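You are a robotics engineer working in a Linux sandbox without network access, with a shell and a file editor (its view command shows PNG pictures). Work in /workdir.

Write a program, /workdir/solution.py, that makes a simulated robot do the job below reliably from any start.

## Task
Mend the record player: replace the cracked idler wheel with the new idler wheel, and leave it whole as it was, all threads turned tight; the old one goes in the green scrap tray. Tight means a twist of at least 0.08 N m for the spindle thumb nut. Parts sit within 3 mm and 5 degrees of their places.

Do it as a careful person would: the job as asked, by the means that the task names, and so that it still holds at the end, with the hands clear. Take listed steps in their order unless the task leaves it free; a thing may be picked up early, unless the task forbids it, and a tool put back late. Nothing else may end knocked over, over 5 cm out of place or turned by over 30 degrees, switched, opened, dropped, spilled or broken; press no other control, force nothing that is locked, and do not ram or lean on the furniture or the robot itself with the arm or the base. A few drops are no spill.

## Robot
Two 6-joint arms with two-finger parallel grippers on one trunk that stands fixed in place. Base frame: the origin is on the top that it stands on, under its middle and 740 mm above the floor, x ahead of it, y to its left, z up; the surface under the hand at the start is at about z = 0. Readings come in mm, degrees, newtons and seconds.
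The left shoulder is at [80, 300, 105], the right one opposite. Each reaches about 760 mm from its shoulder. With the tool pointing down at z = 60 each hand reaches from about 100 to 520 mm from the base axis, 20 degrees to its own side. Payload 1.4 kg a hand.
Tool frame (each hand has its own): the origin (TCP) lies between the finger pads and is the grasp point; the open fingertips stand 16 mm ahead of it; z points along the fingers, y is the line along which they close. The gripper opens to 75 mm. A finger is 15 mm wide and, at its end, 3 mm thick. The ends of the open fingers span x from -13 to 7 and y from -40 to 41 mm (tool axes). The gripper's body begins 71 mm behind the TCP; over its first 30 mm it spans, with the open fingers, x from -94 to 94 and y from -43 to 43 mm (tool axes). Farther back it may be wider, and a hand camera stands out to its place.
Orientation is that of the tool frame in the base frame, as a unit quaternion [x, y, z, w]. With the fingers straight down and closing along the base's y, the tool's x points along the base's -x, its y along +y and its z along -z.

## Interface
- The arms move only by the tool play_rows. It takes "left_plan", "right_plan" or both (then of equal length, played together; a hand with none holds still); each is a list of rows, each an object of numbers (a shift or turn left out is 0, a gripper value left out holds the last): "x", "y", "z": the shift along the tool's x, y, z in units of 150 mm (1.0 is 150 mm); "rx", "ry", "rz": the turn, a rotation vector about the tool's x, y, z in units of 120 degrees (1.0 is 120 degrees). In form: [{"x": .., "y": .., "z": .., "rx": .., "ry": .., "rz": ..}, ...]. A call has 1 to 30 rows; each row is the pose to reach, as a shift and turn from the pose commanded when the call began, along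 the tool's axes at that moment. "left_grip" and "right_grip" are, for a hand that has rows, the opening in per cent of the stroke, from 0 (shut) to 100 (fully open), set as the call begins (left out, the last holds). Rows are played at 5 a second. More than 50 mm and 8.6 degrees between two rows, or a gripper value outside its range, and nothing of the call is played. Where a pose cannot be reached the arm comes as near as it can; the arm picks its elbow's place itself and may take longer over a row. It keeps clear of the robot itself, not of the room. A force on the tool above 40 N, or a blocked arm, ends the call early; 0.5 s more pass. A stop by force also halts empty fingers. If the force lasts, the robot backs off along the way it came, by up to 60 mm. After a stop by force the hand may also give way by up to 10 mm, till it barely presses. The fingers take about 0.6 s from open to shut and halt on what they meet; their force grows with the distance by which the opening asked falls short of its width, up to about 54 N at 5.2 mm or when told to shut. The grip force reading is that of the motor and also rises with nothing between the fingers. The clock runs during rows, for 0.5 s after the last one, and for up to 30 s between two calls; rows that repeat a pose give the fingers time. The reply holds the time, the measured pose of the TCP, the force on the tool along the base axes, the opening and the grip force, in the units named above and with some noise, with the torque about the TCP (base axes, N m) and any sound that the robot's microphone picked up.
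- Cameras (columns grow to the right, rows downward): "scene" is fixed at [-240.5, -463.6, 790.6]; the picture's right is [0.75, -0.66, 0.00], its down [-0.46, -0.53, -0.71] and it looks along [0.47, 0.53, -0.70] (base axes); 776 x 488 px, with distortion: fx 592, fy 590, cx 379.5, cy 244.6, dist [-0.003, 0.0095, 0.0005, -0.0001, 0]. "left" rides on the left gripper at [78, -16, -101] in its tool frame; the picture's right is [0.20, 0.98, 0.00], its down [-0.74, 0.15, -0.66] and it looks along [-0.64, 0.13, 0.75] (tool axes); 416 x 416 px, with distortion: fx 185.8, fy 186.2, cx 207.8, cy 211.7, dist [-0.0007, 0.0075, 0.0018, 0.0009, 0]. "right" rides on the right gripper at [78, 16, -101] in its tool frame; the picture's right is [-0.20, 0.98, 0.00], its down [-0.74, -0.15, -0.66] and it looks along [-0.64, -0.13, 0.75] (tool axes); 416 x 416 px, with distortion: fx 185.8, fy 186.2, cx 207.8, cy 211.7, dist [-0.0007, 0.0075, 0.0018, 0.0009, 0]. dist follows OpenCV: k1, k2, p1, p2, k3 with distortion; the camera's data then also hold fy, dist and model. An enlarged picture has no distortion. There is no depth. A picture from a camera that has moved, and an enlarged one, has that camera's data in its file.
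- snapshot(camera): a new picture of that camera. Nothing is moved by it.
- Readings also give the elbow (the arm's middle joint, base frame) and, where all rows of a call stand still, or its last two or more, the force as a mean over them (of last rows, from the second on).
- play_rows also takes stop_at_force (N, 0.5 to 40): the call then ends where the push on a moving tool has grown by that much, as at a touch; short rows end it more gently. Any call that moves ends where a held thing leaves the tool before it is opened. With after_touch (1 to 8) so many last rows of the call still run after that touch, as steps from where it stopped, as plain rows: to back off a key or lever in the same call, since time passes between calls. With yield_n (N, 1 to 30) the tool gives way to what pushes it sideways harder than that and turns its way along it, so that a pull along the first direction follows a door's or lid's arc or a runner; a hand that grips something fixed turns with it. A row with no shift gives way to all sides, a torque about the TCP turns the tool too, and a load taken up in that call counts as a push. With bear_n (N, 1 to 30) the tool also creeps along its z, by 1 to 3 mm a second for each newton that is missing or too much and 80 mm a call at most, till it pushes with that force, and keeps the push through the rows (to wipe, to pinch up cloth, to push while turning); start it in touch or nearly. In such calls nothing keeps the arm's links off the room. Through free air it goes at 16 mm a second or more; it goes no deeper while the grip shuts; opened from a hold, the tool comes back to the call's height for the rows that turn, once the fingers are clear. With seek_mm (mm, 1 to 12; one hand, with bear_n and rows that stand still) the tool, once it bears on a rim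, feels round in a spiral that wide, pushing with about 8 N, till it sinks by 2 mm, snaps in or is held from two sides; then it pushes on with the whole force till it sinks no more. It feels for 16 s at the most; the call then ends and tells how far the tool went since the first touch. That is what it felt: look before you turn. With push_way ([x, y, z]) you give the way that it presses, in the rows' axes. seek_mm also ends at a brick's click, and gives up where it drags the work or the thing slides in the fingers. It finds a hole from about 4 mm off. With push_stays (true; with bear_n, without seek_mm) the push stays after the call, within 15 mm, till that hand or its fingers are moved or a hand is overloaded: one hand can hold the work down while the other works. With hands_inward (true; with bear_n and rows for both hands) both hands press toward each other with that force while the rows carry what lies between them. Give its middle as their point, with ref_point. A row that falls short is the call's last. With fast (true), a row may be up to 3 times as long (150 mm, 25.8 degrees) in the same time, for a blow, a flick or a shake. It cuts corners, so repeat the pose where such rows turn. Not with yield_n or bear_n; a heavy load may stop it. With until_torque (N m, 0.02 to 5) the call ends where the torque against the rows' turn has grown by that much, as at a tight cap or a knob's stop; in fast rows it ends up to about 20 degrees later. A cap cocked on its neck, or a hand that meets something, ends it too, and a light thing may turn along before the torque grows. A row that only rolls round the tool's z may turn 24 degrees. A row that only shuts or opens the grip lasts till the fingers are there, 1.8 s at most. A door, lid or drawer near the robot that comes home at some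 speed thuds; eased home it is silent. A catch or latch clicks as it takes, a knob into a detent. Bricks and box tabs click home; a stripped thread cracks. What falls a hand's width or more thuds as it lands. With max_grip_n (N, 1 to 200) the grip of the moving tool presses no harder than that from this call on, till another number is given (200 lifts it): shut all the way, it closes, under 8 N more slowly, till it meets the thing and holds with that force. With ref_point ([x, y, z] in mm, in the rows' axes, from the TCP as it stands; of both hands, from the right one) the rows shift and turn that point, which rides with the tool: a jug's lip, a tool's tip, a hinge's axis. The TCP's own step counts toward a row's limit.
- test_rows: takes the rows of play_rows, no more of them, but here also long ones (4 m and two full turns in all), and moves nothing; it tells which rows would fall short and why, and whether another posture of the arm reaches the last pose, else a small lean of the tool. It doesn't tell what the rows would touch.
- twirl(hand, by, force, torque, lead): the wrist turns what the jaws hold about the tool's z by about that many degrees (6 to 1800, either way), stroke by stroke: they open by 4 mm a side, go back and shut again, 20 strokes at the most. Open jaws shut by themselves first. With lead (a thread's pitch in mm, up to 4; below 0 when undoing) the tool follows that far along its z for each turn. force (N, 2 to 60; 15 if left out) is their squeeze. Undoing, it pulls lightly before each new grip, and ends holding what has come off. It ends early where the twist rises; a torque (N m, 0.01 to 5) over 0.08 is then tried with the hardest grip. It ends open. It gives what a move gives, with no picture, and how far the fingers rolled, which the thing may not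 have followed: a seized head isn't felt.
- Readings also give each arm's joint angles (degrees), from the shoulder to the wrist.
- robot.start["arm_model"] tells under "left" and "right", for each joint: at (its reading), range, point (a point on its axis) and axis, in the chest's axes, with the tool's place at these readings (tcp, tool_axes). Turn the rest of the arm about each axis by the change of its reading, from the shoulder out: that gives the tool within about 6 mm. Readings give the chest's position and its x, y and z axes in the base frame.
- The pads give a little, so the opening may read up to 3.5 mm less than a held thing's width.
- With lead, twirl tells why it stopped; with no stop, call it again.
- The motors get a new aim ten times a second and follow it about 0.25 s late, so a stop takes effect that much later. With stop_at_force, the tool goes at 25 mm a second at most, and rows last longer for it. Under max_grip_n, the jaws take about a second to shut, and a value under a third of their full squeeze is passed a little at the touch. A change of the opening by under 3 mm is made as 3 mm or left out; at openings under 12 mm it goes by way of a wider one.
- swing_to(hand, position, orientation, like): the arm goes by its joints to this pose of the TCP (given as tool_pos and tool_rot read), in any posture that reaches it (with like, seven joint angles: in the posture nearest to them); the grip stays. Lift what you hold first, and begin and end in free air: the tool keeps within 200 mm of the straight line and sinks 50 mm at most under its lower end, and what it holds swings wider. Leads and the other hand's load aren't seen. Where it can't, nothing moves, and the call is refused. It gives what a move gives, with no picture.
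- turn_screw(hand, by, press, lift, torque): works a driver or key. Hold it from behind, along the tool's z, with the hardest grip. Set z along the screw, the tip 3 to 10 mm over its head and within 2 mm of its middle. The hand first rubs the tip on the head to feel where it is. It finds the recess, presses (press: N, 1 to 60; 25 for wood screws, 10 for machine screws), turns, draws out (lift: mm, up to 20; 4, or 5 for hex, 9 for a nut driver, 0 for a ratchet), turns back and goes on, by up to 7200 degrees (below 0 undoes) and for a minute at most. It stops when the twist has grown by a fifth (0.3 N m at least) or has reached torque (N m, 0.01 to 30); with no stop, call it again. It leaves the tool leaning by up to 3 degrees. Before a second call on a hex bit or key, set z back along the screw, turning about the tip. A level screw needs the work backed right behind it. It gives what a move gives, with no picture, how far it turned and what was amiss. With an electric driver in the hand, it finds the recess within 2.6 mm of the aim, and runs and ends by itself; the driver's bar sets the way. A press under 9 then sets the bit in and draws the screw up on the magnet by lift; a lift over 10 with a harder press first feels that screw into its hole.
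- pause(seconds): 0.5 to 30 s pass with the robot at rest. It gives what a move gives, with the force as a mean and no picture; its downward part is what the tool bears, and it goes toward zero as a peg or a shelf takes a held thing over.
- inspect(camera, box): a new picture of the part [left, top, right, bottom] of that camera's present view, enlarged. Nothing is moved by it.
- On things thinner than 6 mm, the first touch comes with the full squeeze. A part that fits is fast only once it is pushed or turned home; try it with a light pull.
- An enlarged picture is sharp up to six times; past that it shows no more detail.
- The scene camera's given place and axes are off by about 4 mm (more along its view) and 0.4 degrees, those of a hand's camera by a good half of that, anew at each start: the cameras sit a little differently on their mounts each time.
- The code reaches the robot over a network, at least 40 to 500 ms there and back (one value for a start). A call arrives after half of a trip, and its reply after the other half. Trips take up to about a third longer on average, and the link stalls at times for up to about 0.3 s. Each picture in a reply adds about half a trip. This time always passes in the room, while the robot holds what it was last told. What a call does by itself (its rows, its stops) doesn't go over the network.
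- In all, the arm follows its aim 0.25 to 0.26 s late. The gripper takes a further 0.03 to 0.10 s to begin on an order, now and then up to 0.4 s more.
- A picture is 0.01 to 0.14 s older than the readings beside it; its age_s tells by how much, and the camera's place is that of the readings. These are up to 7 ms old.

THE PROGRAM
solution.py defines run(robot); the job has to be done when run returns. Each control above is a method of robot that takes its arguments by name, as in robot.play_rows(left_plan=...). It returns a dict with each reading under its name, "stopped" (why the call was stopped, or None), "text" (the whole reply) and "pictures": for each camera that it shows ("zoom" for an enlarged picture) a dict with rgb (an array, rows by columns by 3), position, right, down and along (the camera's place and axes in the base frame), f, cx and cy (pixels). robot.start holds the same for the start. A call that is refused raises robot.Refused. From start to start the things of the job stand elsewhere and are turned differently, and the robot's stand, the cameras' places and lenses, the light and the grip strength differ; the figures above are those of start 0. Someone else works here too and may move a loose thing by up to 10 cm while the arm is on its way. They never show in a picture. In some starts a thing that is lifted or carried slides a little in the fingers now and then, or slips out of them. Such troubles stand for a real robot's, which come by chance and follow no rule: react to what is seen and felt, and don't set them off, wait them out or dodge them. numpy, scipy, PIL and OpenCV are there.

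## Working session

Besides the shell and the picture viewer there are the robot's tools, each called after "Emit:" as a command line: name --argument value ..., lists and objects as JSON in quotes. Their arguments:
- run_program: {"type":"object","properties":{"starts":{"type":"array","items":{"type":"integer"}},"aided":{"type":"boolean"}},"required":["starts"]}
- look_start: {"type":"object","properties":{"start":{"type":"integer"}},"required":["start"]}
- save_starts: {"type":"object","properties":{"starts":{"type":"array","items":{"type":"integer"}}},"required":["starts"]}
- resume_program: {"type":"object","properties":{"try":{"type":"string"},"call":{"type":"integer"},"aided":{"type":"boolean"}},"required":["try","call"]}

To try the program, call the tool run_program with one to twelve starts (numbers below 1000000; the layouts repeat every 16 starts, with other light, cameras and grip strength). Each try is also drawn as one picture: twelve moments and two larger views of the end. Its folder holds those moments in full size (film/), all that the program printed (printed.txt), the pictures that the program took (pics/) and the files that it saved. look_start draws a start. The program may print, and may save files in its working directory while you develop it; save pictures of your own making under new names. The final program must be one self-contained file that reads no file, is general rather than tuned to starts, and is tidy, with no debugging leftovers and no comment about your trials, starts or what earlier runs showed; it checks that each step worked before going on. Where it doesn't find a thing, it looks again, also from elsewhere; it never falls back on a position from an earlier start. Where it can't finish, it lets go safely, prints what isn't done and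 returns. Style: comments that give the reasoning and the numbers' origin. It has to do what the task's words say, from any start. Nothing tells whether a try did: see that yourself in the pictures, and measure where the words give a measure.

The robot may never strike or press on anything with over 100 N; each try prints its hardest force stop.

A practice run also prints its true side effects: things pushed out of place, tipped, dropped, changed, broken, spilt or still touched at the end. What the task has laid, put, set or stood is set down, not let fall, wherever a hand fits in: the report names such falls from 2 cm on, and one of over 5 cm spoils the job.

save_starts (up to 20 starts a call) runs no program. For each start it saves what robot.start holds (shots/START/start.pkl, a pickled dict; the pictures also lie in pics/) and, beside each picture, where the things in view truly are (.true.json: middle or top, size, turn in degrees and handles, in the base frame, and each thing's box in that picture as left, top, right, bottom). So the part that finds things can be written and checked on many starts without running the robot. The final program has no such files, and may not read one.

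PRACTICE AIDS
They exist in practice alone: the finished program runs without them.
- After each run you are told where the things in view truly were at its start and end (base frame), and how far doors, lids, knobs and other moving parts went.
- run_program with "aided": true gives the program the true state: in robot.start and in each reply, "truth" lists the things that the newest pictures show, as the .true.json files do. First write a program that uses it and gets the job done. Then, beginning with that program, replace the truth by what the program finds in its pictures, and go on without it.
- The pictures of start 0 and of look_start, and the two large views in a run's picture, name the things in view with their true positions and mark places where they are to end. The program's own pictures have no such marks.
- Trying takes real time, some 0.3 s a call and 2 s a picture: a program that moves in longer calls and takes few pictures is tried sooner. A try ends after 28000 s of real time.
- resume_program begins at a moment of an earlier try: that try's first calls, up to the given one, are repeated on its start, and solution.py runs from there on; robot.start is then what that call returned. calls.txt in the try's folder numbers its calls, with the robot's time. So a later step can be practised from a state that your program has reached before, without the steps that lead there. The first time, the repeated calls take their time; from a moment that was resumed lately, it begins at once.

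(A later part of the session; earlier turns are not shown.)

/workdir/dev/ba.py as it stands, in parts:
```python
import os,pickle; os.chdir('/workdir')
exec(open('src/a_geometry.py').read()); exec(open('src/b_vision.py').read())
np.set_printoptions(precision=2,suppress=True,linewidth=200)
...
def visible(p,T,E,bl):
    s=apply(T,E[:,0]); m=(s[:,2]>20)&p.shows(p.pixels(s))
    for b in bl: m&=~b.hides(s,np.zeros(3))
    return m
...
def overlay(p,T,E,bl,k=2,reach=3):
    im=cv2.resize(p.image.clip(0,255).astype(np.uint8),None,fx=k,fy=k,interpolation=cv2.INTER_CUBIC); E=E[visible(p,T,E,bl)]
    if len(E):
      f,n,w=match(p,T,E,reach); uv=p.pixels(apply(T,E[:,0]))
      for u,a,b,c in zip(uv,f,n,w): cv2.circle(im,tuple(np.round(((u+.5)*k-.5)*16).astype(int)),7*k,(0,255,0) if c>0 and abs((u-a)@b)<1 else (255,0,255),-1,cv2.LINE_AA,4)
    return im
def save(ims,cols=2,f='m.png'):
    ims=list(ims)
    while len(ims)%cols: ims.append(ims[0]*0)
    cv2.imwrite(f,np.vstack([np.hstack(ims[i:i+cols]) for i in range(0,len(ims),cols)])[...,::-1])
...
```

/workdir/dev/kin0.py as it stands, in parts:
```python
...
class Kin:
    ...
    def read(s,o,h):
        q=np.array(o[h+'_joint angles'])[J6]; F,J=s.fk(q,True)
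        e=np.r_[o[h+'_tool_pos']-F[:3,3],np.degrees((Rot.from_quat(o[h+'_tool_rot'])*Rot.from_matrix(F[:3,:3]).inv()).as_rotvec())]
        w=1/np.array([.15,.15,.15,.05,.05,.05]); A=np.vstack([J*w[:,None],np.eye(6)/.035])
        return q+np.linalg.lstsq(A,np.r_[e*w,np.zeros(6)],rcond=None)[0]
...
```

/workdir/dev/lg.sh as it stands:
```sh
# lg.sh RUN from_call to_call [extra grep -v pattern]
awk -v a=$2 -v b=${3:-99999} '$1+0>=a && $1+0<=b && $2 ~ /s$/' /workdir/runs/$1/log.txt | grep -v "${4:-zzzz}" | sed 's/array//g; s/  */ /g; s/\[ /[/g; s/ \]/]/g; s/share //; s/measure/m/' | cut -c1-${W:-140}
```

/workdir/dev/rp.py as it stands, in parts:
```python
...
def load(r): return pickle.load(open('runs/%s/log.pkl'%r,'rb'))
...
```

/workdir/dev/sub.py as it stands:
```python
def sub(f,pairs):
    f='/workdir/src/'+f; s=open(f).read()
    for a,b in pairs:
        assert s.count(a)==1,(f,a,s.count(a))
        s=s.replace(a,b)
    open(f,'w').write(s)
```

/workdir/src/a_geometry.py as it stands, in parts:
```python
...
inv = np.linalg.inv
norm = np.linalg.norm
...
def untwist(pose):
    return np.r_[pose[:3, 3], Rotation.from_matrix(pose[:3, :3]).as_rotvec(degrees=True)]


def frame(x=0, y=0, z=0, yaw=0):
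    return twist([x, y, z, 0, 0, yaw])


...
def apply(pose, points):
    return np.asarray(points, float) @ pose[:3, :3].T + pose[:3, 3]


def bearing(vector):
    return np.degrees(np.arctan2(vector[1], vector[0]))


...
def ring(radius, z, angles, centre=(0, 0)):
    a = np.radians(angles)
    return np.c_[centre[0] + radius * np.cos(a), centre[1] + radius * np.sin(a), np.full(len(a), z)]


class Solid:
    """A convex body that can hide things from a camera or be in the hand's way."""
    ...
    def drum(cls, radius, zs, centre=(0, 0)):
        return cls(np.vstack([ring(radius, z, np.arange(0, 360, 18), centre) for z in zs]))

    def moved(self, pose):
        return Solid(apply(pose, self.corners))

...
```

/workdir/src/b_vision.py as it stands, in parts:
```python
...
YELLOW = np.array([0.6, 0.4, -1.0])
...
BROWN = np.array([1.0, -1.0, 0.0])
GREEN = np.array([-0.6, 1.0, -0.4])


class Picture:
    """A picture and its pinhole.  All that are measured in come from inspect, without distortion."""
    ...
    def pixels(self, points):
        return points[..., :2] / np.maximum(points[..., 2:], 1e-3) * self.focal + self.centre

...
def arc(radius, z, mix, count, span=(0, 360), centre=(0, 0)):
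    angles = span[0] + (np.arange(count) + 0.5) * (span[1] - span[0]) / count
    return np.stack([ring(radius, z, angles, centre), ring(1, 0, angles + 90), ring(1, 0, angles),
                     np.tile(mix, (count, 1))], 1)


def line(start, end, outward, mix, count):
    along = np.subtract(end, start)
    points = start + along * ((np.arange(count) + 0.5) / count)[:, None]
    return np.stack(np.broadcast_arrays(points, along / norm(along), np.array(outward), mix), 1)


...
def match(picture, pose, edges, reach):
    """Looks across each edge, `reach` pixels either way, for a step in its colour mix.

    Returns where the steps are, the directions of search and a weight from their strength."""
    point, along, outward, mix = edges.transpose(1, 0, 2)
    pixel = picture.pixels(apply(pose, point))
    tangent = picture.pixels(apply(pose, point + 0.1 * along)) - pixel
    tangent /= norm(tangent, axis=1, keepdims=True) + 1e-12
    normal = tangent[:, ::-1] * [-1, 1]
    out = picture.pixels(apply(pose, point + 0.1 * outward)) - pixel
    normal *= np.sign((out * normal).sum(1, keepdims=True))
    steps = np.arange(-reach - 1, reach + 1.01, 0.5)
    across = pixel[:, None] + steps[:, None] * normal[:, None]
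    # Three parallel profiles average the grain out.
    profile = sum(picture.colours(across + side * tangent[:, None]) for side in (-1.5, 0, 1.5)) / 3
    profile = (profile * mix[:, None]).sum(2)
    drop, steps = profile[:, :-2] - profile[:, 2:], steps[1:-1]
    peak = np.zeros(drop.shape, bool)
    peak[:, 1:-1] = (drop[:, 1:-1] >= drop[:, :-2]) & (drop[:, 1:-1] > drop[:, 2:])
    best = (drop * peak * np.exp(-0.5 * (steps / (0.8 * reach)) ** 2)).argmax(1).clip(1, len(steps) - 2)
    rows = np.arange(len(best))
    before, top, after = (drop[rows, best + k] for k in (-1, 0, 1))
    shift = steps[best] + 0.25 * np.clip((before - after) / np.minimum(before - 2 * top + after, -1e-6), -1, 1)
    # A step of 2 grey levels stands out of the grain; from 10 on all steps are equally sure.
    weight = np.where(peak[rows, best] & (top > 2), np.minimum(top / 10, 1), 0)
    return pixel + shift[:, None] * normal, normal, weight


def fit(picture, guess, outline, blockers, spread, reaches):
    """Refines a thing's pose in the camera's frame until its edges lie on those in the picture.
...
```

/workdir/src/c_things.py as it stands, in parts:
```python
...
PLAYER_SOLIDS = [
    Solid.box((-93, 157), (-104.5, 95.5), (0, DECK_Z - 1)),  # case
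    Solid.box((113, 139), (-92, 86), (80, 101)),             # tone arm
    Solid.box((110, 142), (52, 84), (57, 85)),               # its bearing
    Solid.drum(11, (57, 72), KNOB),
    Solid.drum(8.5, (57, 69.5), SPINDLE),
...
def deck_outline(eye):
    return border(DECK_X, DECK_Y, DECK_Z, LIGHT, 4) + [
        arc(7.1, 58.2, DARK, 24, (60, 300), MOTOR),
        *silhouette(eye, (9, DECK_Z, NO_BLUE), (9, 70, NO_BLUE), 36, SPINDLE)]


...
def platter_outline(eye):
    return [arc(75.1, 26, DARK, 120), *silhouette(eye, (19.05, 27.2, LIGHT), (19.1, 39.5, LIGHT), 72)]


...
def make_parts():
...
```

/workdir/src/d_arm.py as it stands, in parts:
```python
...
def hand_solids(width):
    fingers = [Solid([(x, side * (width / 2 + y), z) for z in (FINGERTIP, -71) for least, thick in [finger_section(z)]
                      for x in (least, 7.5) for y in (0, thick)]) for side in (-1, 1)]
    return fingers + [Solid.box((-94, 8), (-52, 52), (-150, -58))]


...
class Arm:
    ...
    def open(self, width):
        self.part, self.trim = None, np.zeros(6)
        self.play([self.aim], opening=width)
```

View /workdir/m.png

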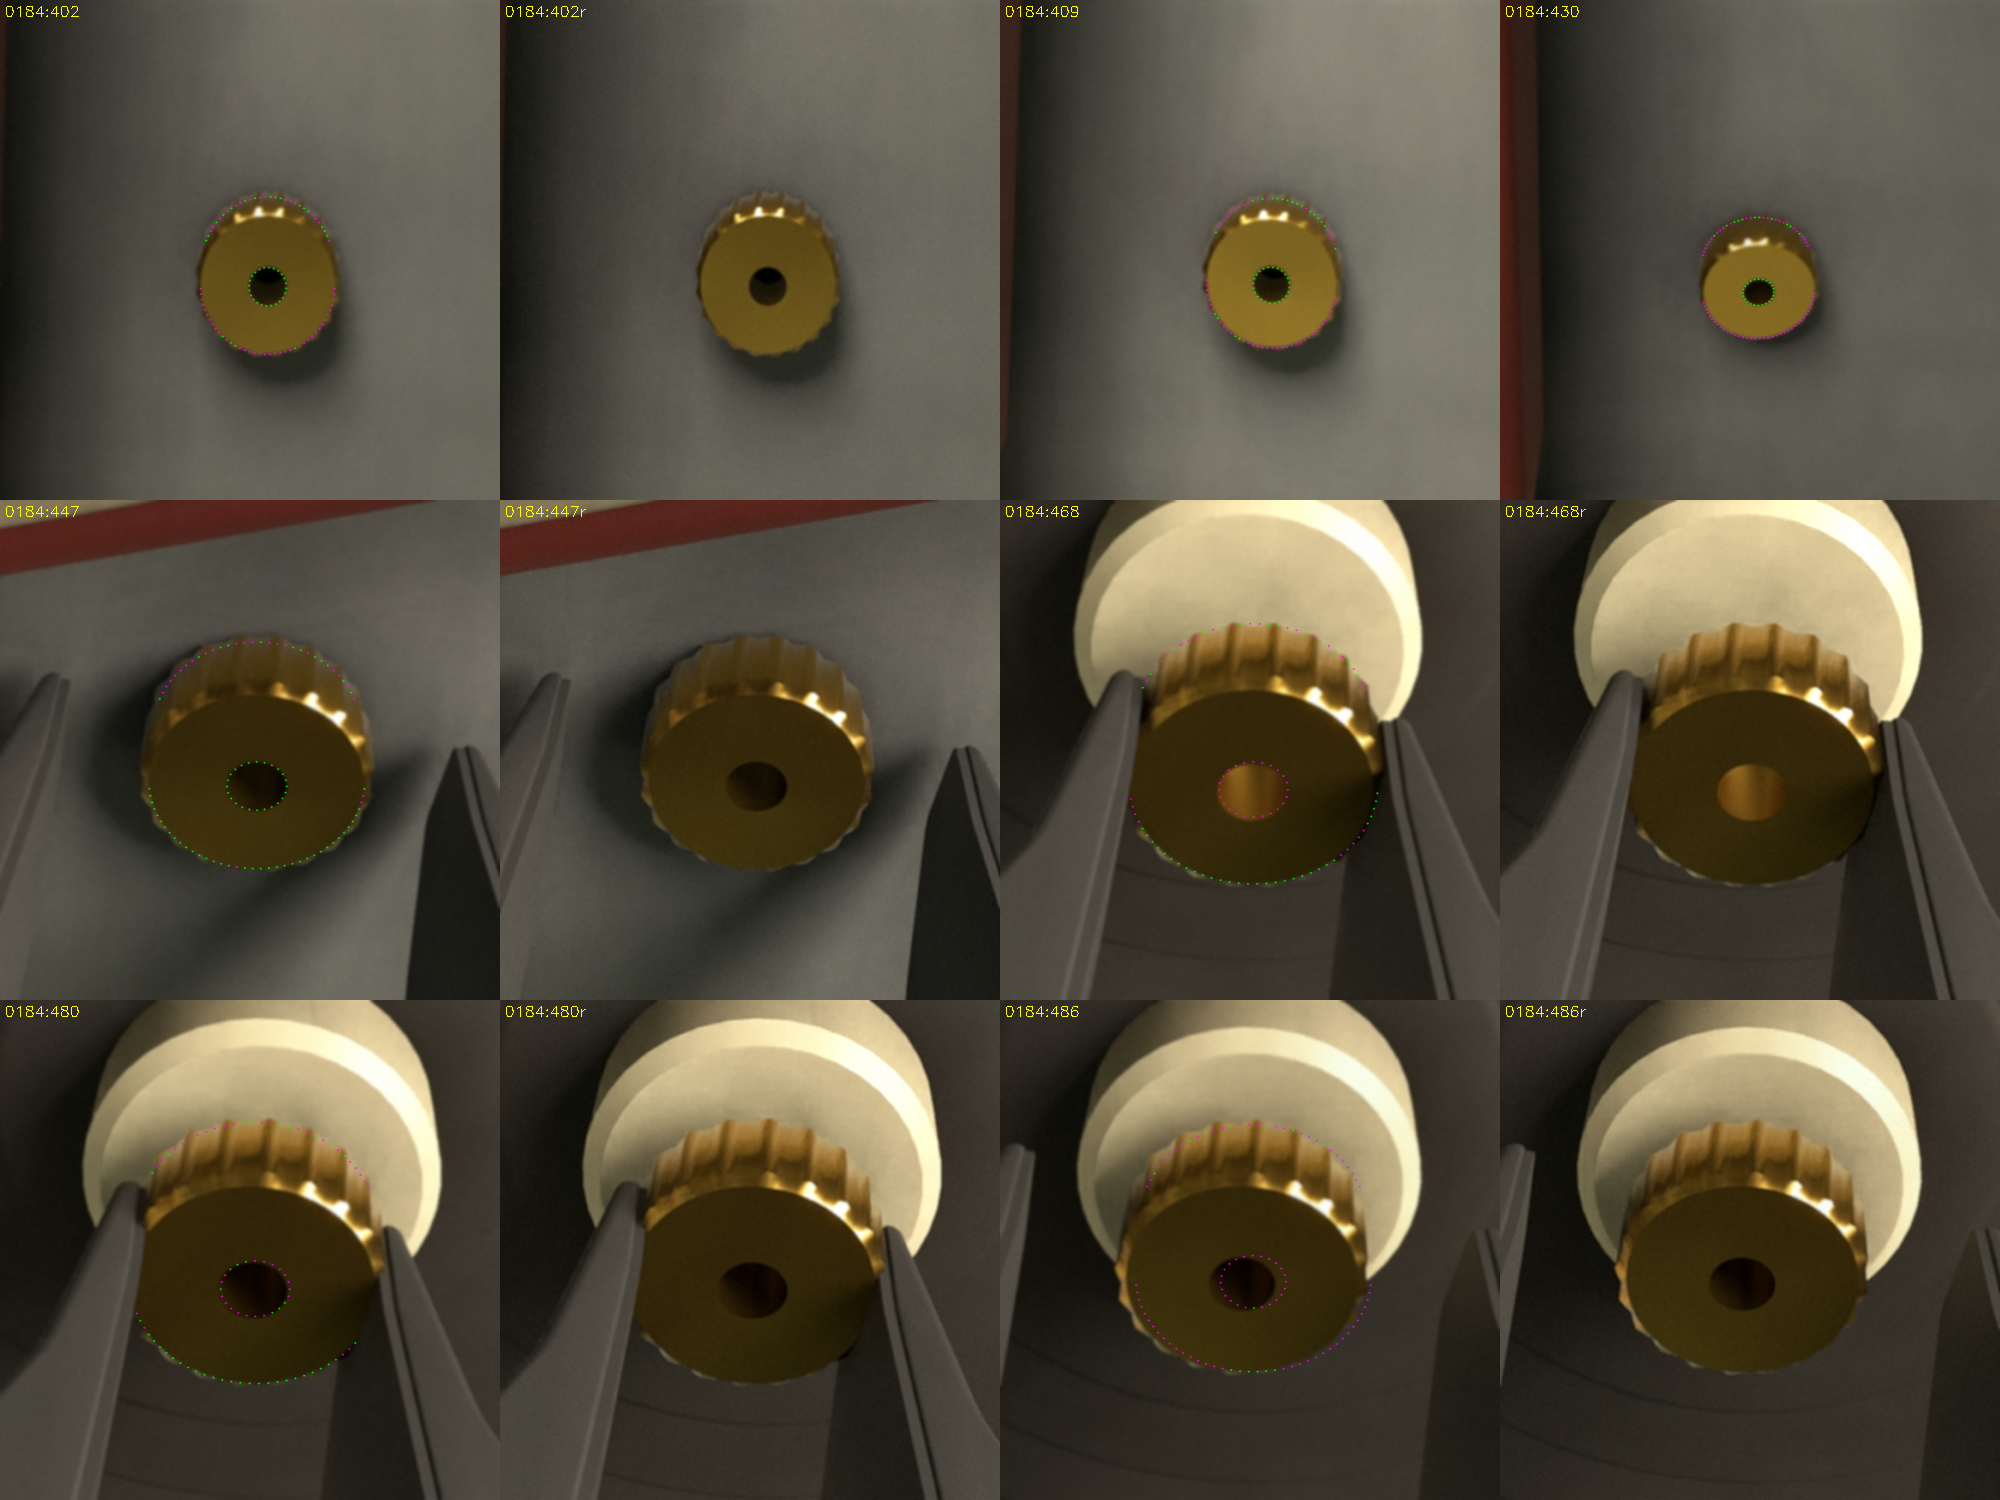

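```bash
cd /workdir && python3 dev/fo.py 3 018_start4:398r 018_start2:304r 018_start0:316r 018_start4:453r,452 018_start0:315; sh dev/lg.sh 018_start2 304 400 'player left\|turn\| m thumb' | head -40
```

```text
304 448s m platter 1.00 [-0.63 0.26 0.01 -0.56 -0.2 0.]
304 448s seated 1.0
304 448s === CHECKPOINT 8
307 453s find thumb nut [336.51 275.46 0.] [(([331., 275., 0.]), 1.0), (([481., 206., 0.]), 0.98), (([331., 410., 0.]), 0.7)]
308 453s m thumb nut 0.81 [3.81 1.57 -0.08 0.08 -0.42 0.]
311 459s m thumb nut 0.79 [0.01 -0.61 -0.33 0.03 0.14 -0.]
313 461s m thumb nut 0.91 [0.69 0.75 -0.54 -0.02 0.12 -0.]
315 463s m thumb nut 0.86 [0.51 -0.35 -0. -0.14 0.01 0.]
315 463s reach [1.45 0.04 0.42 -0.03 -0.35 0.02]
316 466s shut thumb nut 24.1
317 466s m thumb nut 0.88 [-1.94 0.3 0.49 -0.12 0.08 -0.]
317 466s hold [0.26 0.42 18.18]
318 468s lifted 14.8 of 15.0 None
321 472s m thumb nut 0.66 [-0.43 -0.98 1.14 0.22 0.29 -0.01]
321 472s hold [-0.58 -0.32 17.05] slope 1.0
324 475s m thumb nut 0.64 [0. -0.11 0.21 0.1 -0.05 -0.]
324 475s hold [-0.66 -0.43 16.84] slope 0.3
324 475s align [0.63 0.79 -0.81 0.01 -0.26 0.02]
327 478s m thumb nut 0.64 [0.01 -0.04 -0.03 0.01 -0.02 0.]
327 478s hold [-0.67 -0.47 16.87] slope 0.3
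327 478s align [0.77 -0.03 0.14 -0.03 0.32 0.11]
330 481s m thumb nut 0.75 [0.01 0.04 0.12 -0.01 -0. 0.]
330 481s hold [-0.64 -0.43 16.75] slope 0.4
330 481s entered -1.3 [1.6 -0.34 0.37 0.06] None
333 484s m thumb nut 0.70 [-0. -0.17 0.1 0.03 -0.03 -0.]
333 484s hold [-0.74 -0.58 16.65] slope 0.2
336 487s m thumb nut 0.68 [-0.02 0.06 0.02 0.01 -0.03 0.]
336 487s hold [-0.74 -0.51 16.62] slope 0.2
336 487s align [0.53 -0.11 0.1 0.06 0.23 -0.21]
339 490s m thumb nut 0.82 [0.1 0.35 -0.47 -0.45 0.29 -0.]
339 490s hold [-0.33 -0.19 17.1] slope 0.5
339 490s entered 1.6 [-0.69 0.22 0.48 -0.12] None
339 490s === CHECKPOINT nut entered
340 494s stroke None roll -97 [-0.1, -0.08, 0.04] [1.9, -1.6, -0.6] 24.1
345 500s m thumb nut 0.44 [0.06 -0.02 -0.55 0. 0.02 0.]
345 500s Traceback (most recent call last):
```

View /workdir/m.png

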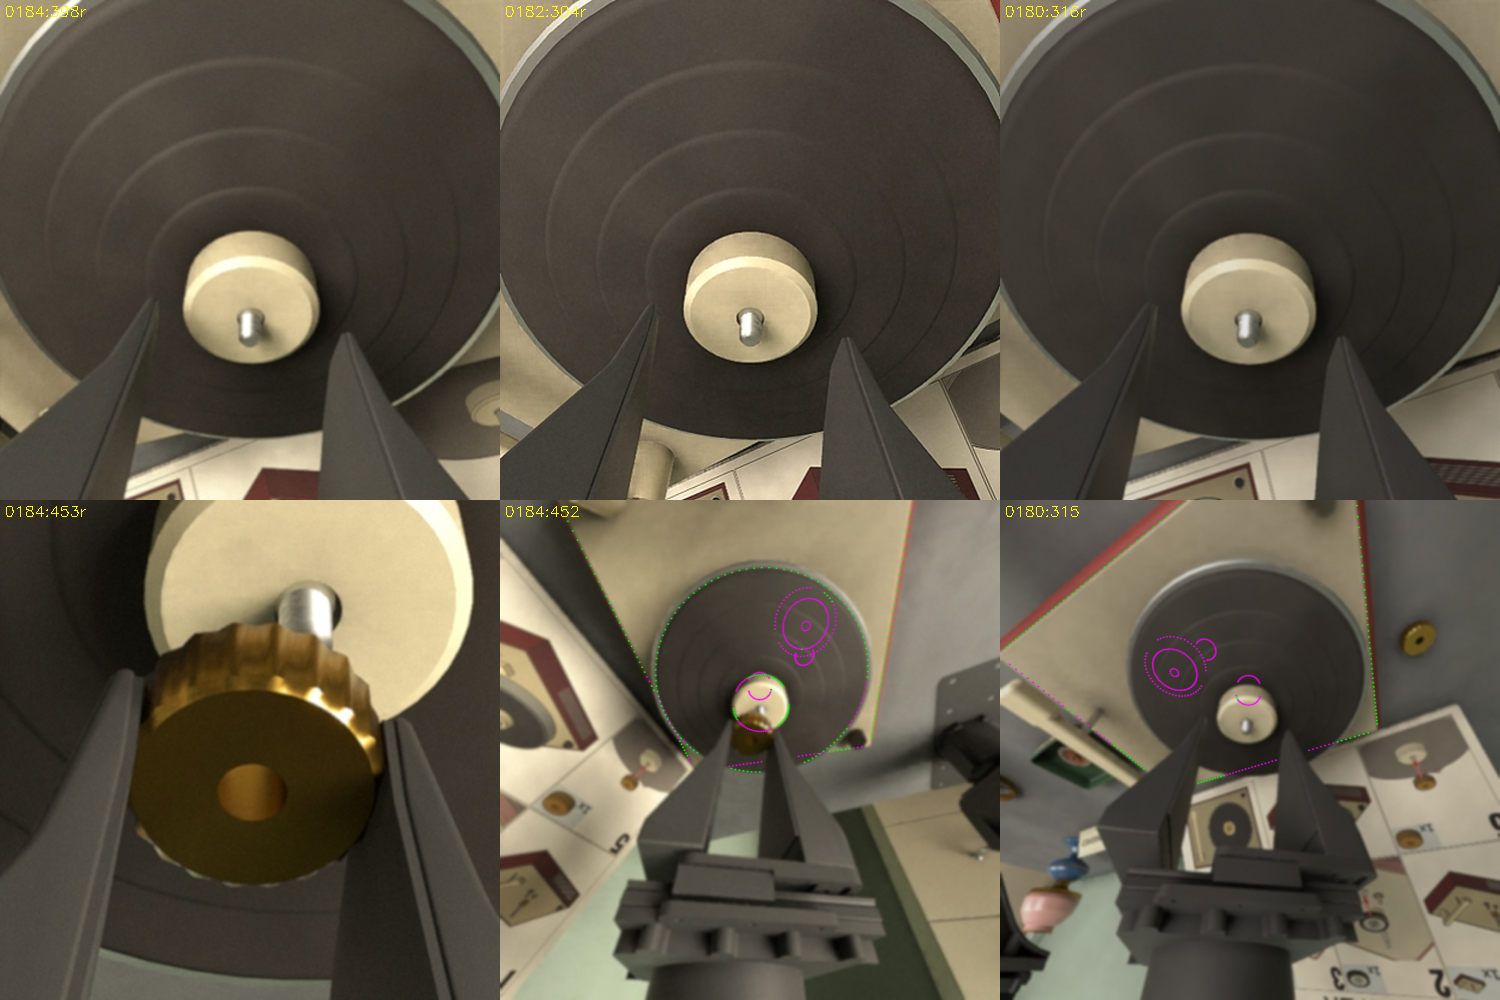

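```bash
cd /workdir && cp -r src src_018 && python3 - <<'E'
exec(open('dev/sub.py').read())
sub('b_vision.py',[("GREEN = np.array([-0.6, 1.0, -0.4])\n","GREEN = np.array([-0.6, 1.0, -0.4])\nANY = np.zeros(3)  # stands for any change of colour\n"),
("""    profile = (profile * mix[:, None]).sum(2)
    drop, steps = profile[:, :-2] - profile[:, 2:], steps[1:-1]
""","""    change, steps = profile[:, :-2] - profile[:, 2:], steps[1:-1]
    drop = np.where(mix.any(1, keepdims=True), (change * mix[:, None]).sum(2), norm(change, axis=2) / 2)
""")])
E
cat > dev/t7.py <<'E'
exec(open('/workdir/dev/rp.py').read())
import sys
R=float(sys.argv[1]); B=float(sys.argv[2])
def outl(eye): return [arc(R,11,ANY,72),arc(B,11,ANY,24)]
for r in ('018_start0','018_start2','018_start4'):
    L=load(r); P=None; rows=[]
    for f in L['fits']:
        if f['tag'].startswith('player'): P=f
        elif f['name']=='thumb nut':
            p=Picture(L['calls'][f['call']][2]['pictures']['zoom'])
            pm=f['T'][2,3]/p.focal[0]
            reaches=np.maximum(np.array([3,2,1.3,1,1])/pm,3)
            T,s=fit(p,f['T'],outl,[x.moved(f['mount']) for x in hand_solids(max(25,f['w']))],np.array((3,3,3,.3,.3,.01))*pm/.4,reaches)
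            if P and P['call']==f['call']-1:
                q=(inv(P['T'])@T)[:3,3]; eye=inv(P['T'])[:3,3]; a=-eye[:2]/norm(eye[:2])
                rows.append('%d%s s%.2f ahead%+.1f side%+.1f z%.1f'%(f['call'],'h' if f['held'] else '',s,q[:2]@a,q[:2]@[-a[1],a[0]],q[2]))
            else: rows.append('%d%s s%.2f d%+.1f'%(f['call'],'h' if f['held'] else 'b',s,norm(T[:3,3])-norm(f['T'][:3,3])))
    print(r); print(' | '.join(rows))
E
python3 dev/t7.py 11.7 3.3
```

```text
018_start0
29 s0.88 ahead-0.3 side+0.0 z104.5 | 32 s0.88 ahead-0.3 side+0.1 z104.6 | 38 s0.89 ahead-0.4 side+0.1 z105.1 | 44 s0.90 ahead-0.3 side+0.1 z105.6 | 50 s0.88 ahead-0.4 side+0.1 z106.3 | 56 s0.86 ahead-0.3 side+0.1 z106.8 | 62 s0.90 ahead-0.5 side+0.1 z107.5 | 65 s0.86 ahead-0.4 side+0.1 z107.4 | 71 s0.88 ahead-0.3 side+0.2 z107.9 | 77 s0.92 ahead-0.3 side+0.1 z108.6 | 85 s0.91 ahead-0.3 side+0.2 z109.2 | 93 s0.90 ahead-0.3 side+0.2 z109.5 | 101 s0.88 ahead-0.3 side+0.0 z110.1 | 108h s0.78 d-0.2 | 320b s0.90 d-1.4 | 323b s0.86 d-1.4 | 325b s0.94 d-1.6 | 327b s0.92 d-1.4 | 329b s0.89 d-1.3 | 331b s0.88 d-1.1 | 333b s0.77 d-1.2 | 337h s0.79 ahead-7.2 side-5.5 z125.9 | 340h s0.82 ahead-1.4 side+0.8 z114.4 | 343h s0.80 ahead+2.7 side+1.5 z115.4 | 346h s0.81 ahead+1.8 side-1.1 z114.2 | 349h s0.81 ahead+0.5 side-0.1 z116.7 | 352h s0.82 ahead+0.3 side-1.1 z109.8 | 355h s0.80 ahead+2.0 side-3.0 z121.8 | 358h s0.80 ahead+2.4 side-0.3 z114.7 | 361h s0.75 ahead+2.3 side+0.8 z112.0 | 364h s0.83 ahead+1.0 side-1.2 z118.3 | 367h s0.82 ahead+2.4 side+0.5 z115.4 | 370h s0.74 ahead+3.1 side+0.3 z112.0 | 373h s0.84 ahead+4.0 side-2.8 z120.6 | 376h s0.84 ahead+1.2 side-0.7 z114.8 | 379h s0.86 ahead-0.9 side+1.3 z114.8 | 382h s0.88 ahead-0.5 side-0.1 z114.6 | 385h s0.81 ahead+0.5 side-1.1 z109.5 | 388h s0.84 ahead-0.4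 side-3.0 z117.2 | 391h s0.85 ahead+2.8 side-0.4 z114.7 | 394h s0.80 ahead+4.7 side-0.3 z111.9 | 397h s0.84 ahead+4.6 side+0.2 z114.8 | 400h s0.84 ahead+3.8 side-0.8 z114.2 | 403h s0.75 ahead+4.5 side-0.6 z111.2 | 406h s0.83 ahead+4.6 side-2.5 z121.0 | 409h s0.81 ahead+0.0 side-0.1 z114.4 | 412h s0.75 ahead-1.3 side-0.3 z112.3
018_start2
42 s0.85 ahead-0.1 side+0.2 z104.4 | 48 s0.88 ahead-0.0 side+0.2 z104.8 | 54 s0.89 ahead-0.1 side+0.2 z105.5 | 60 s0.92 ahead+0.1 side+0.2 z105.9 | 66 s0.93 ahead-0.1 side+0.3 z106.6 | 72 s0.91 ahead-0.0 side+0.2 z107.1 | 75 s0.93 ahead-0.1 side+0.3 z107.3 | 81 s0.89 ahead-0.1 side+0.2 z107.8 | 87 s0.85 ahead-0.1 side-0.0 z108.3 | 95 s0.93 ahead-0.0 side+0.2 z108.8 | 103 s0.89 ahead-0.1 side+0.3 z109.5 | 111 s0.88 ahead+0.0 side+0.2 z109.9 | 118h s0.80 d+0.0 | 308b s0.88 d-0.7 | 311b s0.93 d-1.4 | 313b s0.99 d-1.6 | 315b s0.89 d-1.6 | 317b s0.83 d-1.0 | 321h s0.88 ahead-1.9 side-3.5 z126.9 | 324h s0.89 ahead-0.3 side+0.2 z116.3 | 327h s0.88 ahead+0.5 side+0.6 z115.2 | 330h s0.85 ahead+0.4 side+1.5 z112.8 | 333h s0.88 ahead+0.7 side-1.5 z120.6 | 336h s0.89 ahead+0.8 side+0.5 z115.2 | 339h s0.85 ahead+0.7 side-0.9 z109.8 | 345 s0.96 ahead+0.7 side-0.9 z109.5
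018_start4
42 s0.80 ahead-0.1 side+0.1 z104.2 | 48 s0.80 ahead-0.0 side+0.1 z104.7 | 54 s0.85 ahead-0.1 side-0.1 z105.1 | 60 s0.83 ahead-0.1 side-0.5 z105.8 | 66 s0.82 ahead-0.1 side-0.1 z106.3 | 72 s0.86 ahead+0.1 side+0.1 z106.8 | 78 s0.81 ahead+0.0 side+0.1 z107.3 | 81 s0.79 ahead+0.0 side+0.2 z107.3 | 87 s0.81 ahead+0.1 side+0.1 z107.9 | 93 s0.85 ahead+0.1 side+0.1 z108.4 | 96 s0.82 ahead+0.1 side+0.2 z108.5 | 104 s0.86 ahead+0.0 side+0.2 z109.0 | 112 s0.81 ahead+0.0 side+0.1 z109.4 | 120 s0.91 ahead+0.2 side+0.2 z109.7 | 127h s0.69 d+1.3 | 402b s0.85 d-1.6 | 403b s0.44 d+0.1 | 404b s0.91 d+0.0 | 409b s0.93 d-1.3 | 410b s0.91 d-1.3 | 411b s0.08 d+0.0 | 415b s0.35 d-0.3 | 419b s0.07 d-0.0 | 420b s0.16 d-0.1 | 421b s0.12 d-0.1 | 425b s0.96 d-1.5 | 426b s0.97 d-3.4 | 430b s0.97 d-1.2 | 431b s0.96 d-0.9 | 432b s0.14 d+0.2 | 436b s0.97 d+1.6 | 439b s0.75 d-1.3 | 441b s0.92 d-1.8 | 443b s0.73 d-1.6 | 445b s0.71 d-2.0 | 447b s0.76 d-1.7 | 449b s0.84 d+0.8 | 453h s0.89 ahead+0.0 side-6.8 z126.7 | 456h s0.90 ahead+2.6 side-0.3 z115.4 | 459h s0.77 ahead+1.7 side-1.5 z112.8 | 462h s0.88 ahead+0.1 side+0.8 z115.7 | 465h s0.86 ahead-0.3 side+0.9 z115.4 | 468h s0.84 ahead+1.2 side+0.1 z115.0 | 471h s0.82 ahead+1.2 side+0.5 z112.6 | 474h s0.89 ahead+1.1 side-3.6 z120.9 | 477h s0.88 ahead+1.5 side-0.3 z114.9 | 480h s0.80 ahead+0.1 side-1.3 z109.4 | 486 s0.92 ahead+0.2 side-1.2 z108.8
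```

```bash
cd /workdir && cat > dev/t8.py <<'E'
exec(open('/workdir/dev/rp.py').read())
ims=[]
for r,n in (('018_start4',398),('018_start2',304),('018_start0',316)):
    L=load(r); im=L['calls'][n][2]['pictures']['zoom']['rgb']; h=im.shape[0]; print(im.shape)
    c=(int(h*.5),int(h*.64)); k=h//12
    ims.append(cv2.resize(im[c[1]-k:c[1]+k,c[0]-k:c[0]+k],(400,400),interpolation=cv2.INTER_CUBIC))
    # platter against deck, at the start and after the refit
    for f in [f for f in L['fits'] if f['tag'].startswith('player left') or f['tag']=='player' and L['calls'][f['call']][1]['camera']=='left']:
        if not f['state'][1] or f['call'] not in (10,12,14,25,28,41,47,320,323,329,338,344,336,351,452,455,479,485): continue
        p=Picture(L['calls'][f['call']][2]['pictures']['zoom']); pl=make_parts()[1]
        hand=[s.moved(f['mount']) for s in hand_solids(max(f['w'],25))]
        bl=hand+[s.moved(f['T']) for s in PLAYER_SOLIDS]+[s.moved(f['T']@frame(z=62)) for s in pl.solids]
        D,s1=fit(p,f['T'],deck_outline,bl,(3,3,3,.05,.05,1),(4,3,2.5))
        Q,s2=fit(p,f['T']@frame(z=62),platter_outline,hand,(3,3,3,.05,.05,.01),(4,3,2.5))
        print(r,f['call'],'%.2f %.2f'%(s1,s2),(inv(D)@Q)[:3,3]-[0,0,62])
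cv2.imwrite('m.png',np.hstack(ims)[...,::-1])
E
python3 dev/t8.py
```

```text
(416, 416, 3)
018_start4 10 0.96 0.69 [ 0.29 -0.42  1.25]
018_start4 12 0.91 0.66 [-0.18 -0.27  0.37]
018_start4 14 0.92 0.89 [-0.2   0.05 -0.32]
018_start4 41 0.99 0.78 [-0.32  0.08 -0.05]
018_start4 47 0.99 0.78 [-0.29  0.09 -0.03]
018_start4 452 0.93 0.77 [ 0.53 -0.1   0.31]
018_start4 455 0.88 0.76 [ 0.18 -0.07  0.15]
018_start4 479 0.91 0.71 [-0.06 -0.06  0.14]
018_start4 485 0.93 0.70 [ 0.19 -0.05  0.15]
(416, 416, 3)
018_start2 10 0.99 0.89 [ 0.15 -0.2   2.03]
018_start2 12 0.97 0.94 [ 0.6  -0.33  1.84]
018_start2 14 1.00 0.97 [-0.3  -0.15  1.24]
018_start2 41 0.95 0.92 [-0.04 -0.14  1.55]
018_start2 47 0.95 0.87 [-0.02 -0.18  1.58]
018_start2 320 0.96 0.87 [-0.47 -0.1   0.86]
018_start2 323 0.94 0.85 [-0.27 -0.1   0.84]
018_start2 329 0.94 0.85 [-0.57 -0.14  0.74]
018_start2 338 0.94 0.86 [-0.3  -0.12  0.77]
018_start2 344 0.89 0.87 [-0.42 -0.13  0.76]
(416, 416, 3)
018_start0 10 0.99 0.90 [ 0.16 -0.44  1.2 ]
018_start0 12 0.95 0.81 [-0.3  -0.13  0.77]
018_start0 14 0.98 0.93 [-0.27  0.04 -0.01]
018_start0 25 0.98 0.89 [-0.34  0.01  0.04]
018_start0 28 1.00 0.86 [-0.37 -0.05  0.22]
018_start0 336 0.96 0.84 [ 0.18 -0.14  0.37]
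018_start0 351 0.99 0.84 [-0.13 -0.08  0.16]
```

View /workdir/m.png

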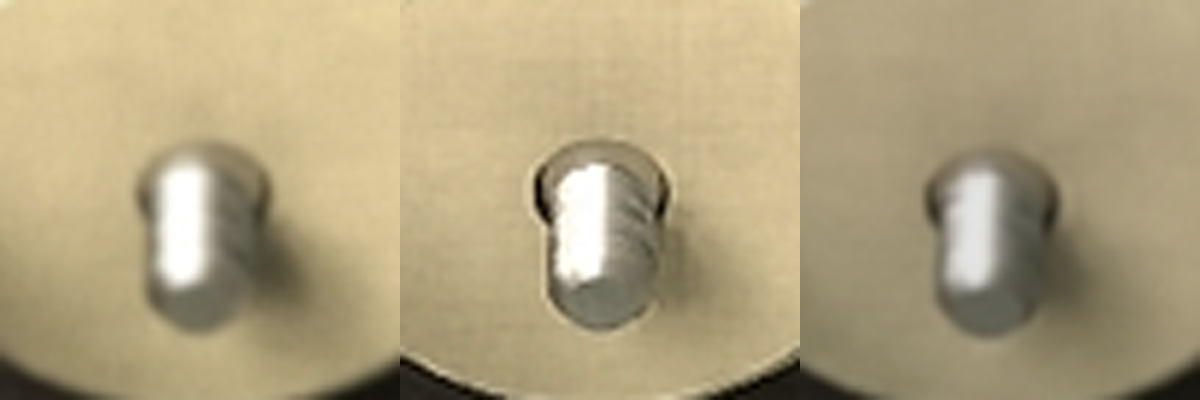

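```bash
cd /workdir && cat > dev/t9.py <<'E'
exec(open('/workdir/dev/rp.py').read())
def spindle_outline(eye):
    toward=bearing(eye)
    sides=[line(*ring(3,0,[a,a])+[[0,0,-6],[0,0,-1.5]],ring(1,0,[a])[0],-YELLOW,12) for a in (toward-90,toward+90)]
    return sides+[arc(2.2,0,-YELLOW,20,(toward+130,toward+230))]
exec(open('dev/ba.py').read().split("def load")[1].split("\n",1)[1])
ims=[]
for r,n,m in (('018_start4',398,486),('018_start2',304,345),('018_start0',316,352)):
    L=load(r); F={f['call']:f for f in L['fits']}
    p=Picture(L['calls'][n][2]['pictures']['zoom']); hand=[s.moved(F[n]['mount']) for s in hand_solids(F[n]['w'])]
    Q,s=fit(p,F[n]['T'],platter_outline,hand,(3,3,3,.3,.3,.01),(4,3,2.5))
    G=Q@frame(z=50); S,s2=fit(p,G,spindle_outline,[],(2,2,.01,.01,.01,.01),(5,4,3,3))
    d=(inv(G)@S)[:3,3]; d_pl=inv(F[n-1]['T'])[:3,:3]@Q[:3,:3]@d
    eye=inv(F[n-1]['T'])[:2,3]
    pn=Picture(L['calls'][m][2]['pictures']['zoom']); f=F[m]; pm=f['T'][2,3]/pn.focal[0]
    T,s3=fit(pn,f['T'],lambda e:[arc(11.7,11,ANY,72),arc(3.3,11,ANY,24)],[x.moved(f['mount']) for x in hand_solids(max(25,f['w']))],np.array((3,3,3,.3,.3,.01))*pm/.4,np.maximum(np.array([3,2,1.3,1,1])/pm,3))
    print(r,'%.2f %.2f'%(s,s2),'spindle',d_pl,'nut',(inv(F[m-1]['T'])@T)[:3,3],'view',-eye/norm(eye))
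    im=overlay(p,S,np.vstack(spindle_outline(inv(S)[:3,3])),[],k=1); h=416; c=p.pixels(S[:3,3]).astype(int); k=30
    big=cv2.resize(L['calls'][n][2]['pictures']['zoom']['rgb'][c[1]-k:c[1]+k,c[0]-k:c[0]+k],None,fx=7,fy=7,interpolation=cv2.INTER_CUBIC)
    for u in p.pixels(apply(S,np.vstack(spindle_outline(inv(S)[:3,3]))[:,0])): cv2.circle(big,tuple((((u-c+k)+.5)*7).astype(int)),1,(255,0,0),-1)
    ims.append(big)
save(ims,3)
E
python3 dev/t9.py
```

```text
018_start4 0.94 0.73 spindle [0.28 0.56 0.  ] nut [  0.01   1.2  108.78] view [0.38 0.92]
018_start2 1.00 1.00 spindle [0.4  0.68 0.  ] nut [ -0.16   1.1  109.49] view [0.67 0.74]
018_start0 1.00 0.98 spindle [ 0.1   0.48 -0.  ] nut [  0.1    1.14 109.77] view [0.47 0.88]
```

View /workdir/m.png

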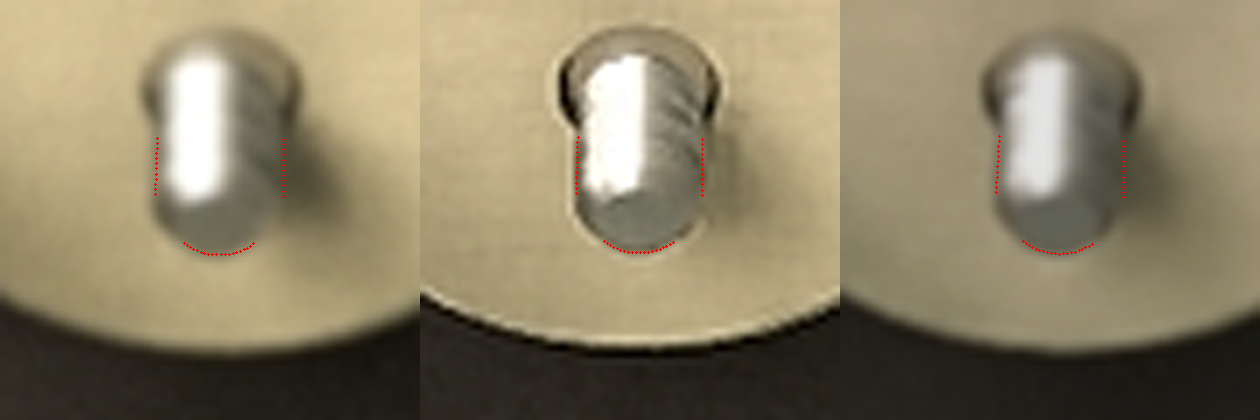

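```bash
cd /workdir && cat > dev/t10.py <<'E'
exec(open('/workdir/dev/rp.py').read())
exec(open('dev/ba.py').read().split("def load")[1].split("\n",1)[1])
def nut(e): return [arc(11.7,11,ANY,72),arc(3.3,11,ANY,24)]
ims=[]
for r,ms in (('018_start4',(42,120,486)),('018_start2',(42,111,345)),('018_start0',(29,101,352))):
  L=load(r); F={f['call']:f for f in L['fits']}
  for m in ms:
    pn=Picture(L['calls'][m][2]['pictures']['zoom']); f=F[m]; pm=f['T'][2,3]/pn.focal[0]; hand=[x.moved(f['mount']) for x in hand_solids(max(25,f['w']))]
    T,s3=fit(pn,f['T'],nut,hand,np.array((3,3,3,.3,.3,.01))*pm/.4,np.maximum(np.array([3,2,1.3,1,1])/pm,3))
    P=F[m-1]['T']; bl=hand+[Solid.drum(13,(0,11)).moved(T)]
    def hub(e): return [arc(17,103.3,ANY,90)]
    H,s=fit(pn,P,hub,bl,(2,2,.01,.01,.01,.01),(10,8,5,3))
    print(r,m,'nut',(inv(P)@T)[:3,3],'hub',(inv(P)@H)[:3,3],'%.2f'%s, 'tilt vs arm', untwist(inv(f['view'])@P)[3:5])
    if m in (120,486,345): 
        E=np.vstack(hub(0)+[arc(19.1,101.5,ANY,90),arc(19.05,89.2,ANY,90)]); ims.append(overlay(pn,P,E,bl,k=1))
save([cv2.resize(i,(600,600)) for i in ims],3)
E
python3 dev/t10.py
```

```text
018_start4 42 nut [ -0.08   0.11 104.23] hub [ 0.04 -0.06  0.  ] 0.93 tilt vs arm [-0. -0.]
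018_start4 120 nut [  0.24   0.07 109.75] hub [0.07 0.03 0.  ] 0.85 tilt vs arm [ 0. -0.]
018_start4 486 nut [  0.01   1.2  108.78] hub [-0.   0.6  0. ] 0.90 tilt vs arm [ 0. -0.]
018_start2 42 nut [  0.08   0.23 104.36] hub [ 0.18 -0.01  0.  ] 0.92 tilt vs arm [-0. -0.]
018_start2 111 nut [  0.21   0.14 109.86] hub [ 0.17 -0.05  0.  ] 0.80 tilt vs arm [ 0. -0.]
018_start2 345 nut [ -0.16   1.1  109.49] hub [-0.28  0.44  0.  ] 0.90 tilt vs arm [-0. -0.]
018_start0 29 nut [ -0.24   0.25 104.48] hub [-0.04 -0.03  0.  ] 0.92 tilt vs arm [-0. -0.]
018_start0 101 nut [ -0.23   0.24 110.05] hub [-0.07 -0.1   0.  ] 0.69 tilt vs arm [ 0. -0.]
018_start0 352 nut [  0.1    1.14 109.77] hub [-0.07  0.51  0.  ] 0.88 tilt vs arm [-0.  0.]
```

View /workdir/m.png

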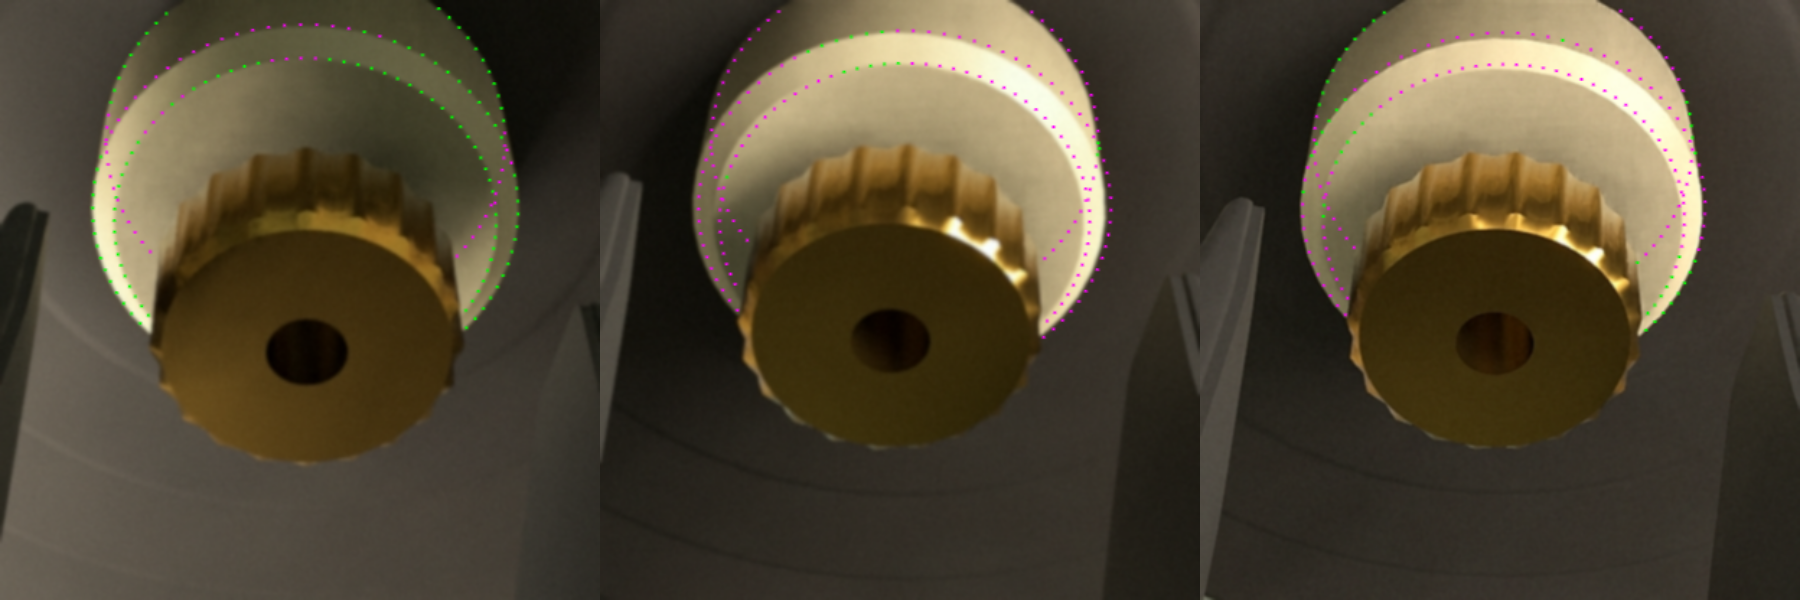

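```bash
cd /workdir && cat > dev/t11.py <<'E'
exec(open('/workdir/dev/rp.py').read())
exec(open('dev/ba.py').read().split("def load")[1].split("\n",1)[1])
ims=[]
for r,m in (('018_start4',485),('018_start2',344)):
    L=load(r); F={f['call']:f for f in L['fits']}; f=F[m]; p=Picture(L['calls'][m][2]['pictures']['zoom']); T=f['T']; eye=inv(T)[:3,3]
    pl=make_parts()[1]
    bl=[s.moved(f['mount']) for s in hand_solids(max(f['w'],25))]+[s.moved(T) for s in PLAYER_SOLIDS]+[s.moved(T@frame(z=62)) for s in pl.solids]
    Es=deck_outline(eye)+[a+np.vstack([[0,0,62],np.zeros((3,3))]) for a in platter_outline(eye-[0,0,62])]
    E=np.vstack(Es); E=E[visible(p,T,E,bl)]; fo,n,w=match(p,T,E,3); uv=p.pixels(apply(T,E[:,0])); k=2.3
    im=cv2.resize(L['calls'][m][2]['pictures']['zoom']['rgb'],None,fx=k,fy=k,interpolation=cv2.INTER_CUBIC)
    for u,a,c in zip(uv,fo,w):
        P=lambda q:tuple(np.round(((q+.5)*k-.5)).astype(int))
        cv2.circle(im,P(u),1,(0,255,0) if c>0 else (255,0,255),-1)
        if c>0: cv2.line(im,P(u),P(u+8*(a-u)),(0,255,255),1)
    ims.append(im[:700])
save(ims,2)
E
python3 dev/t11.py
```

```text
(no output)
```

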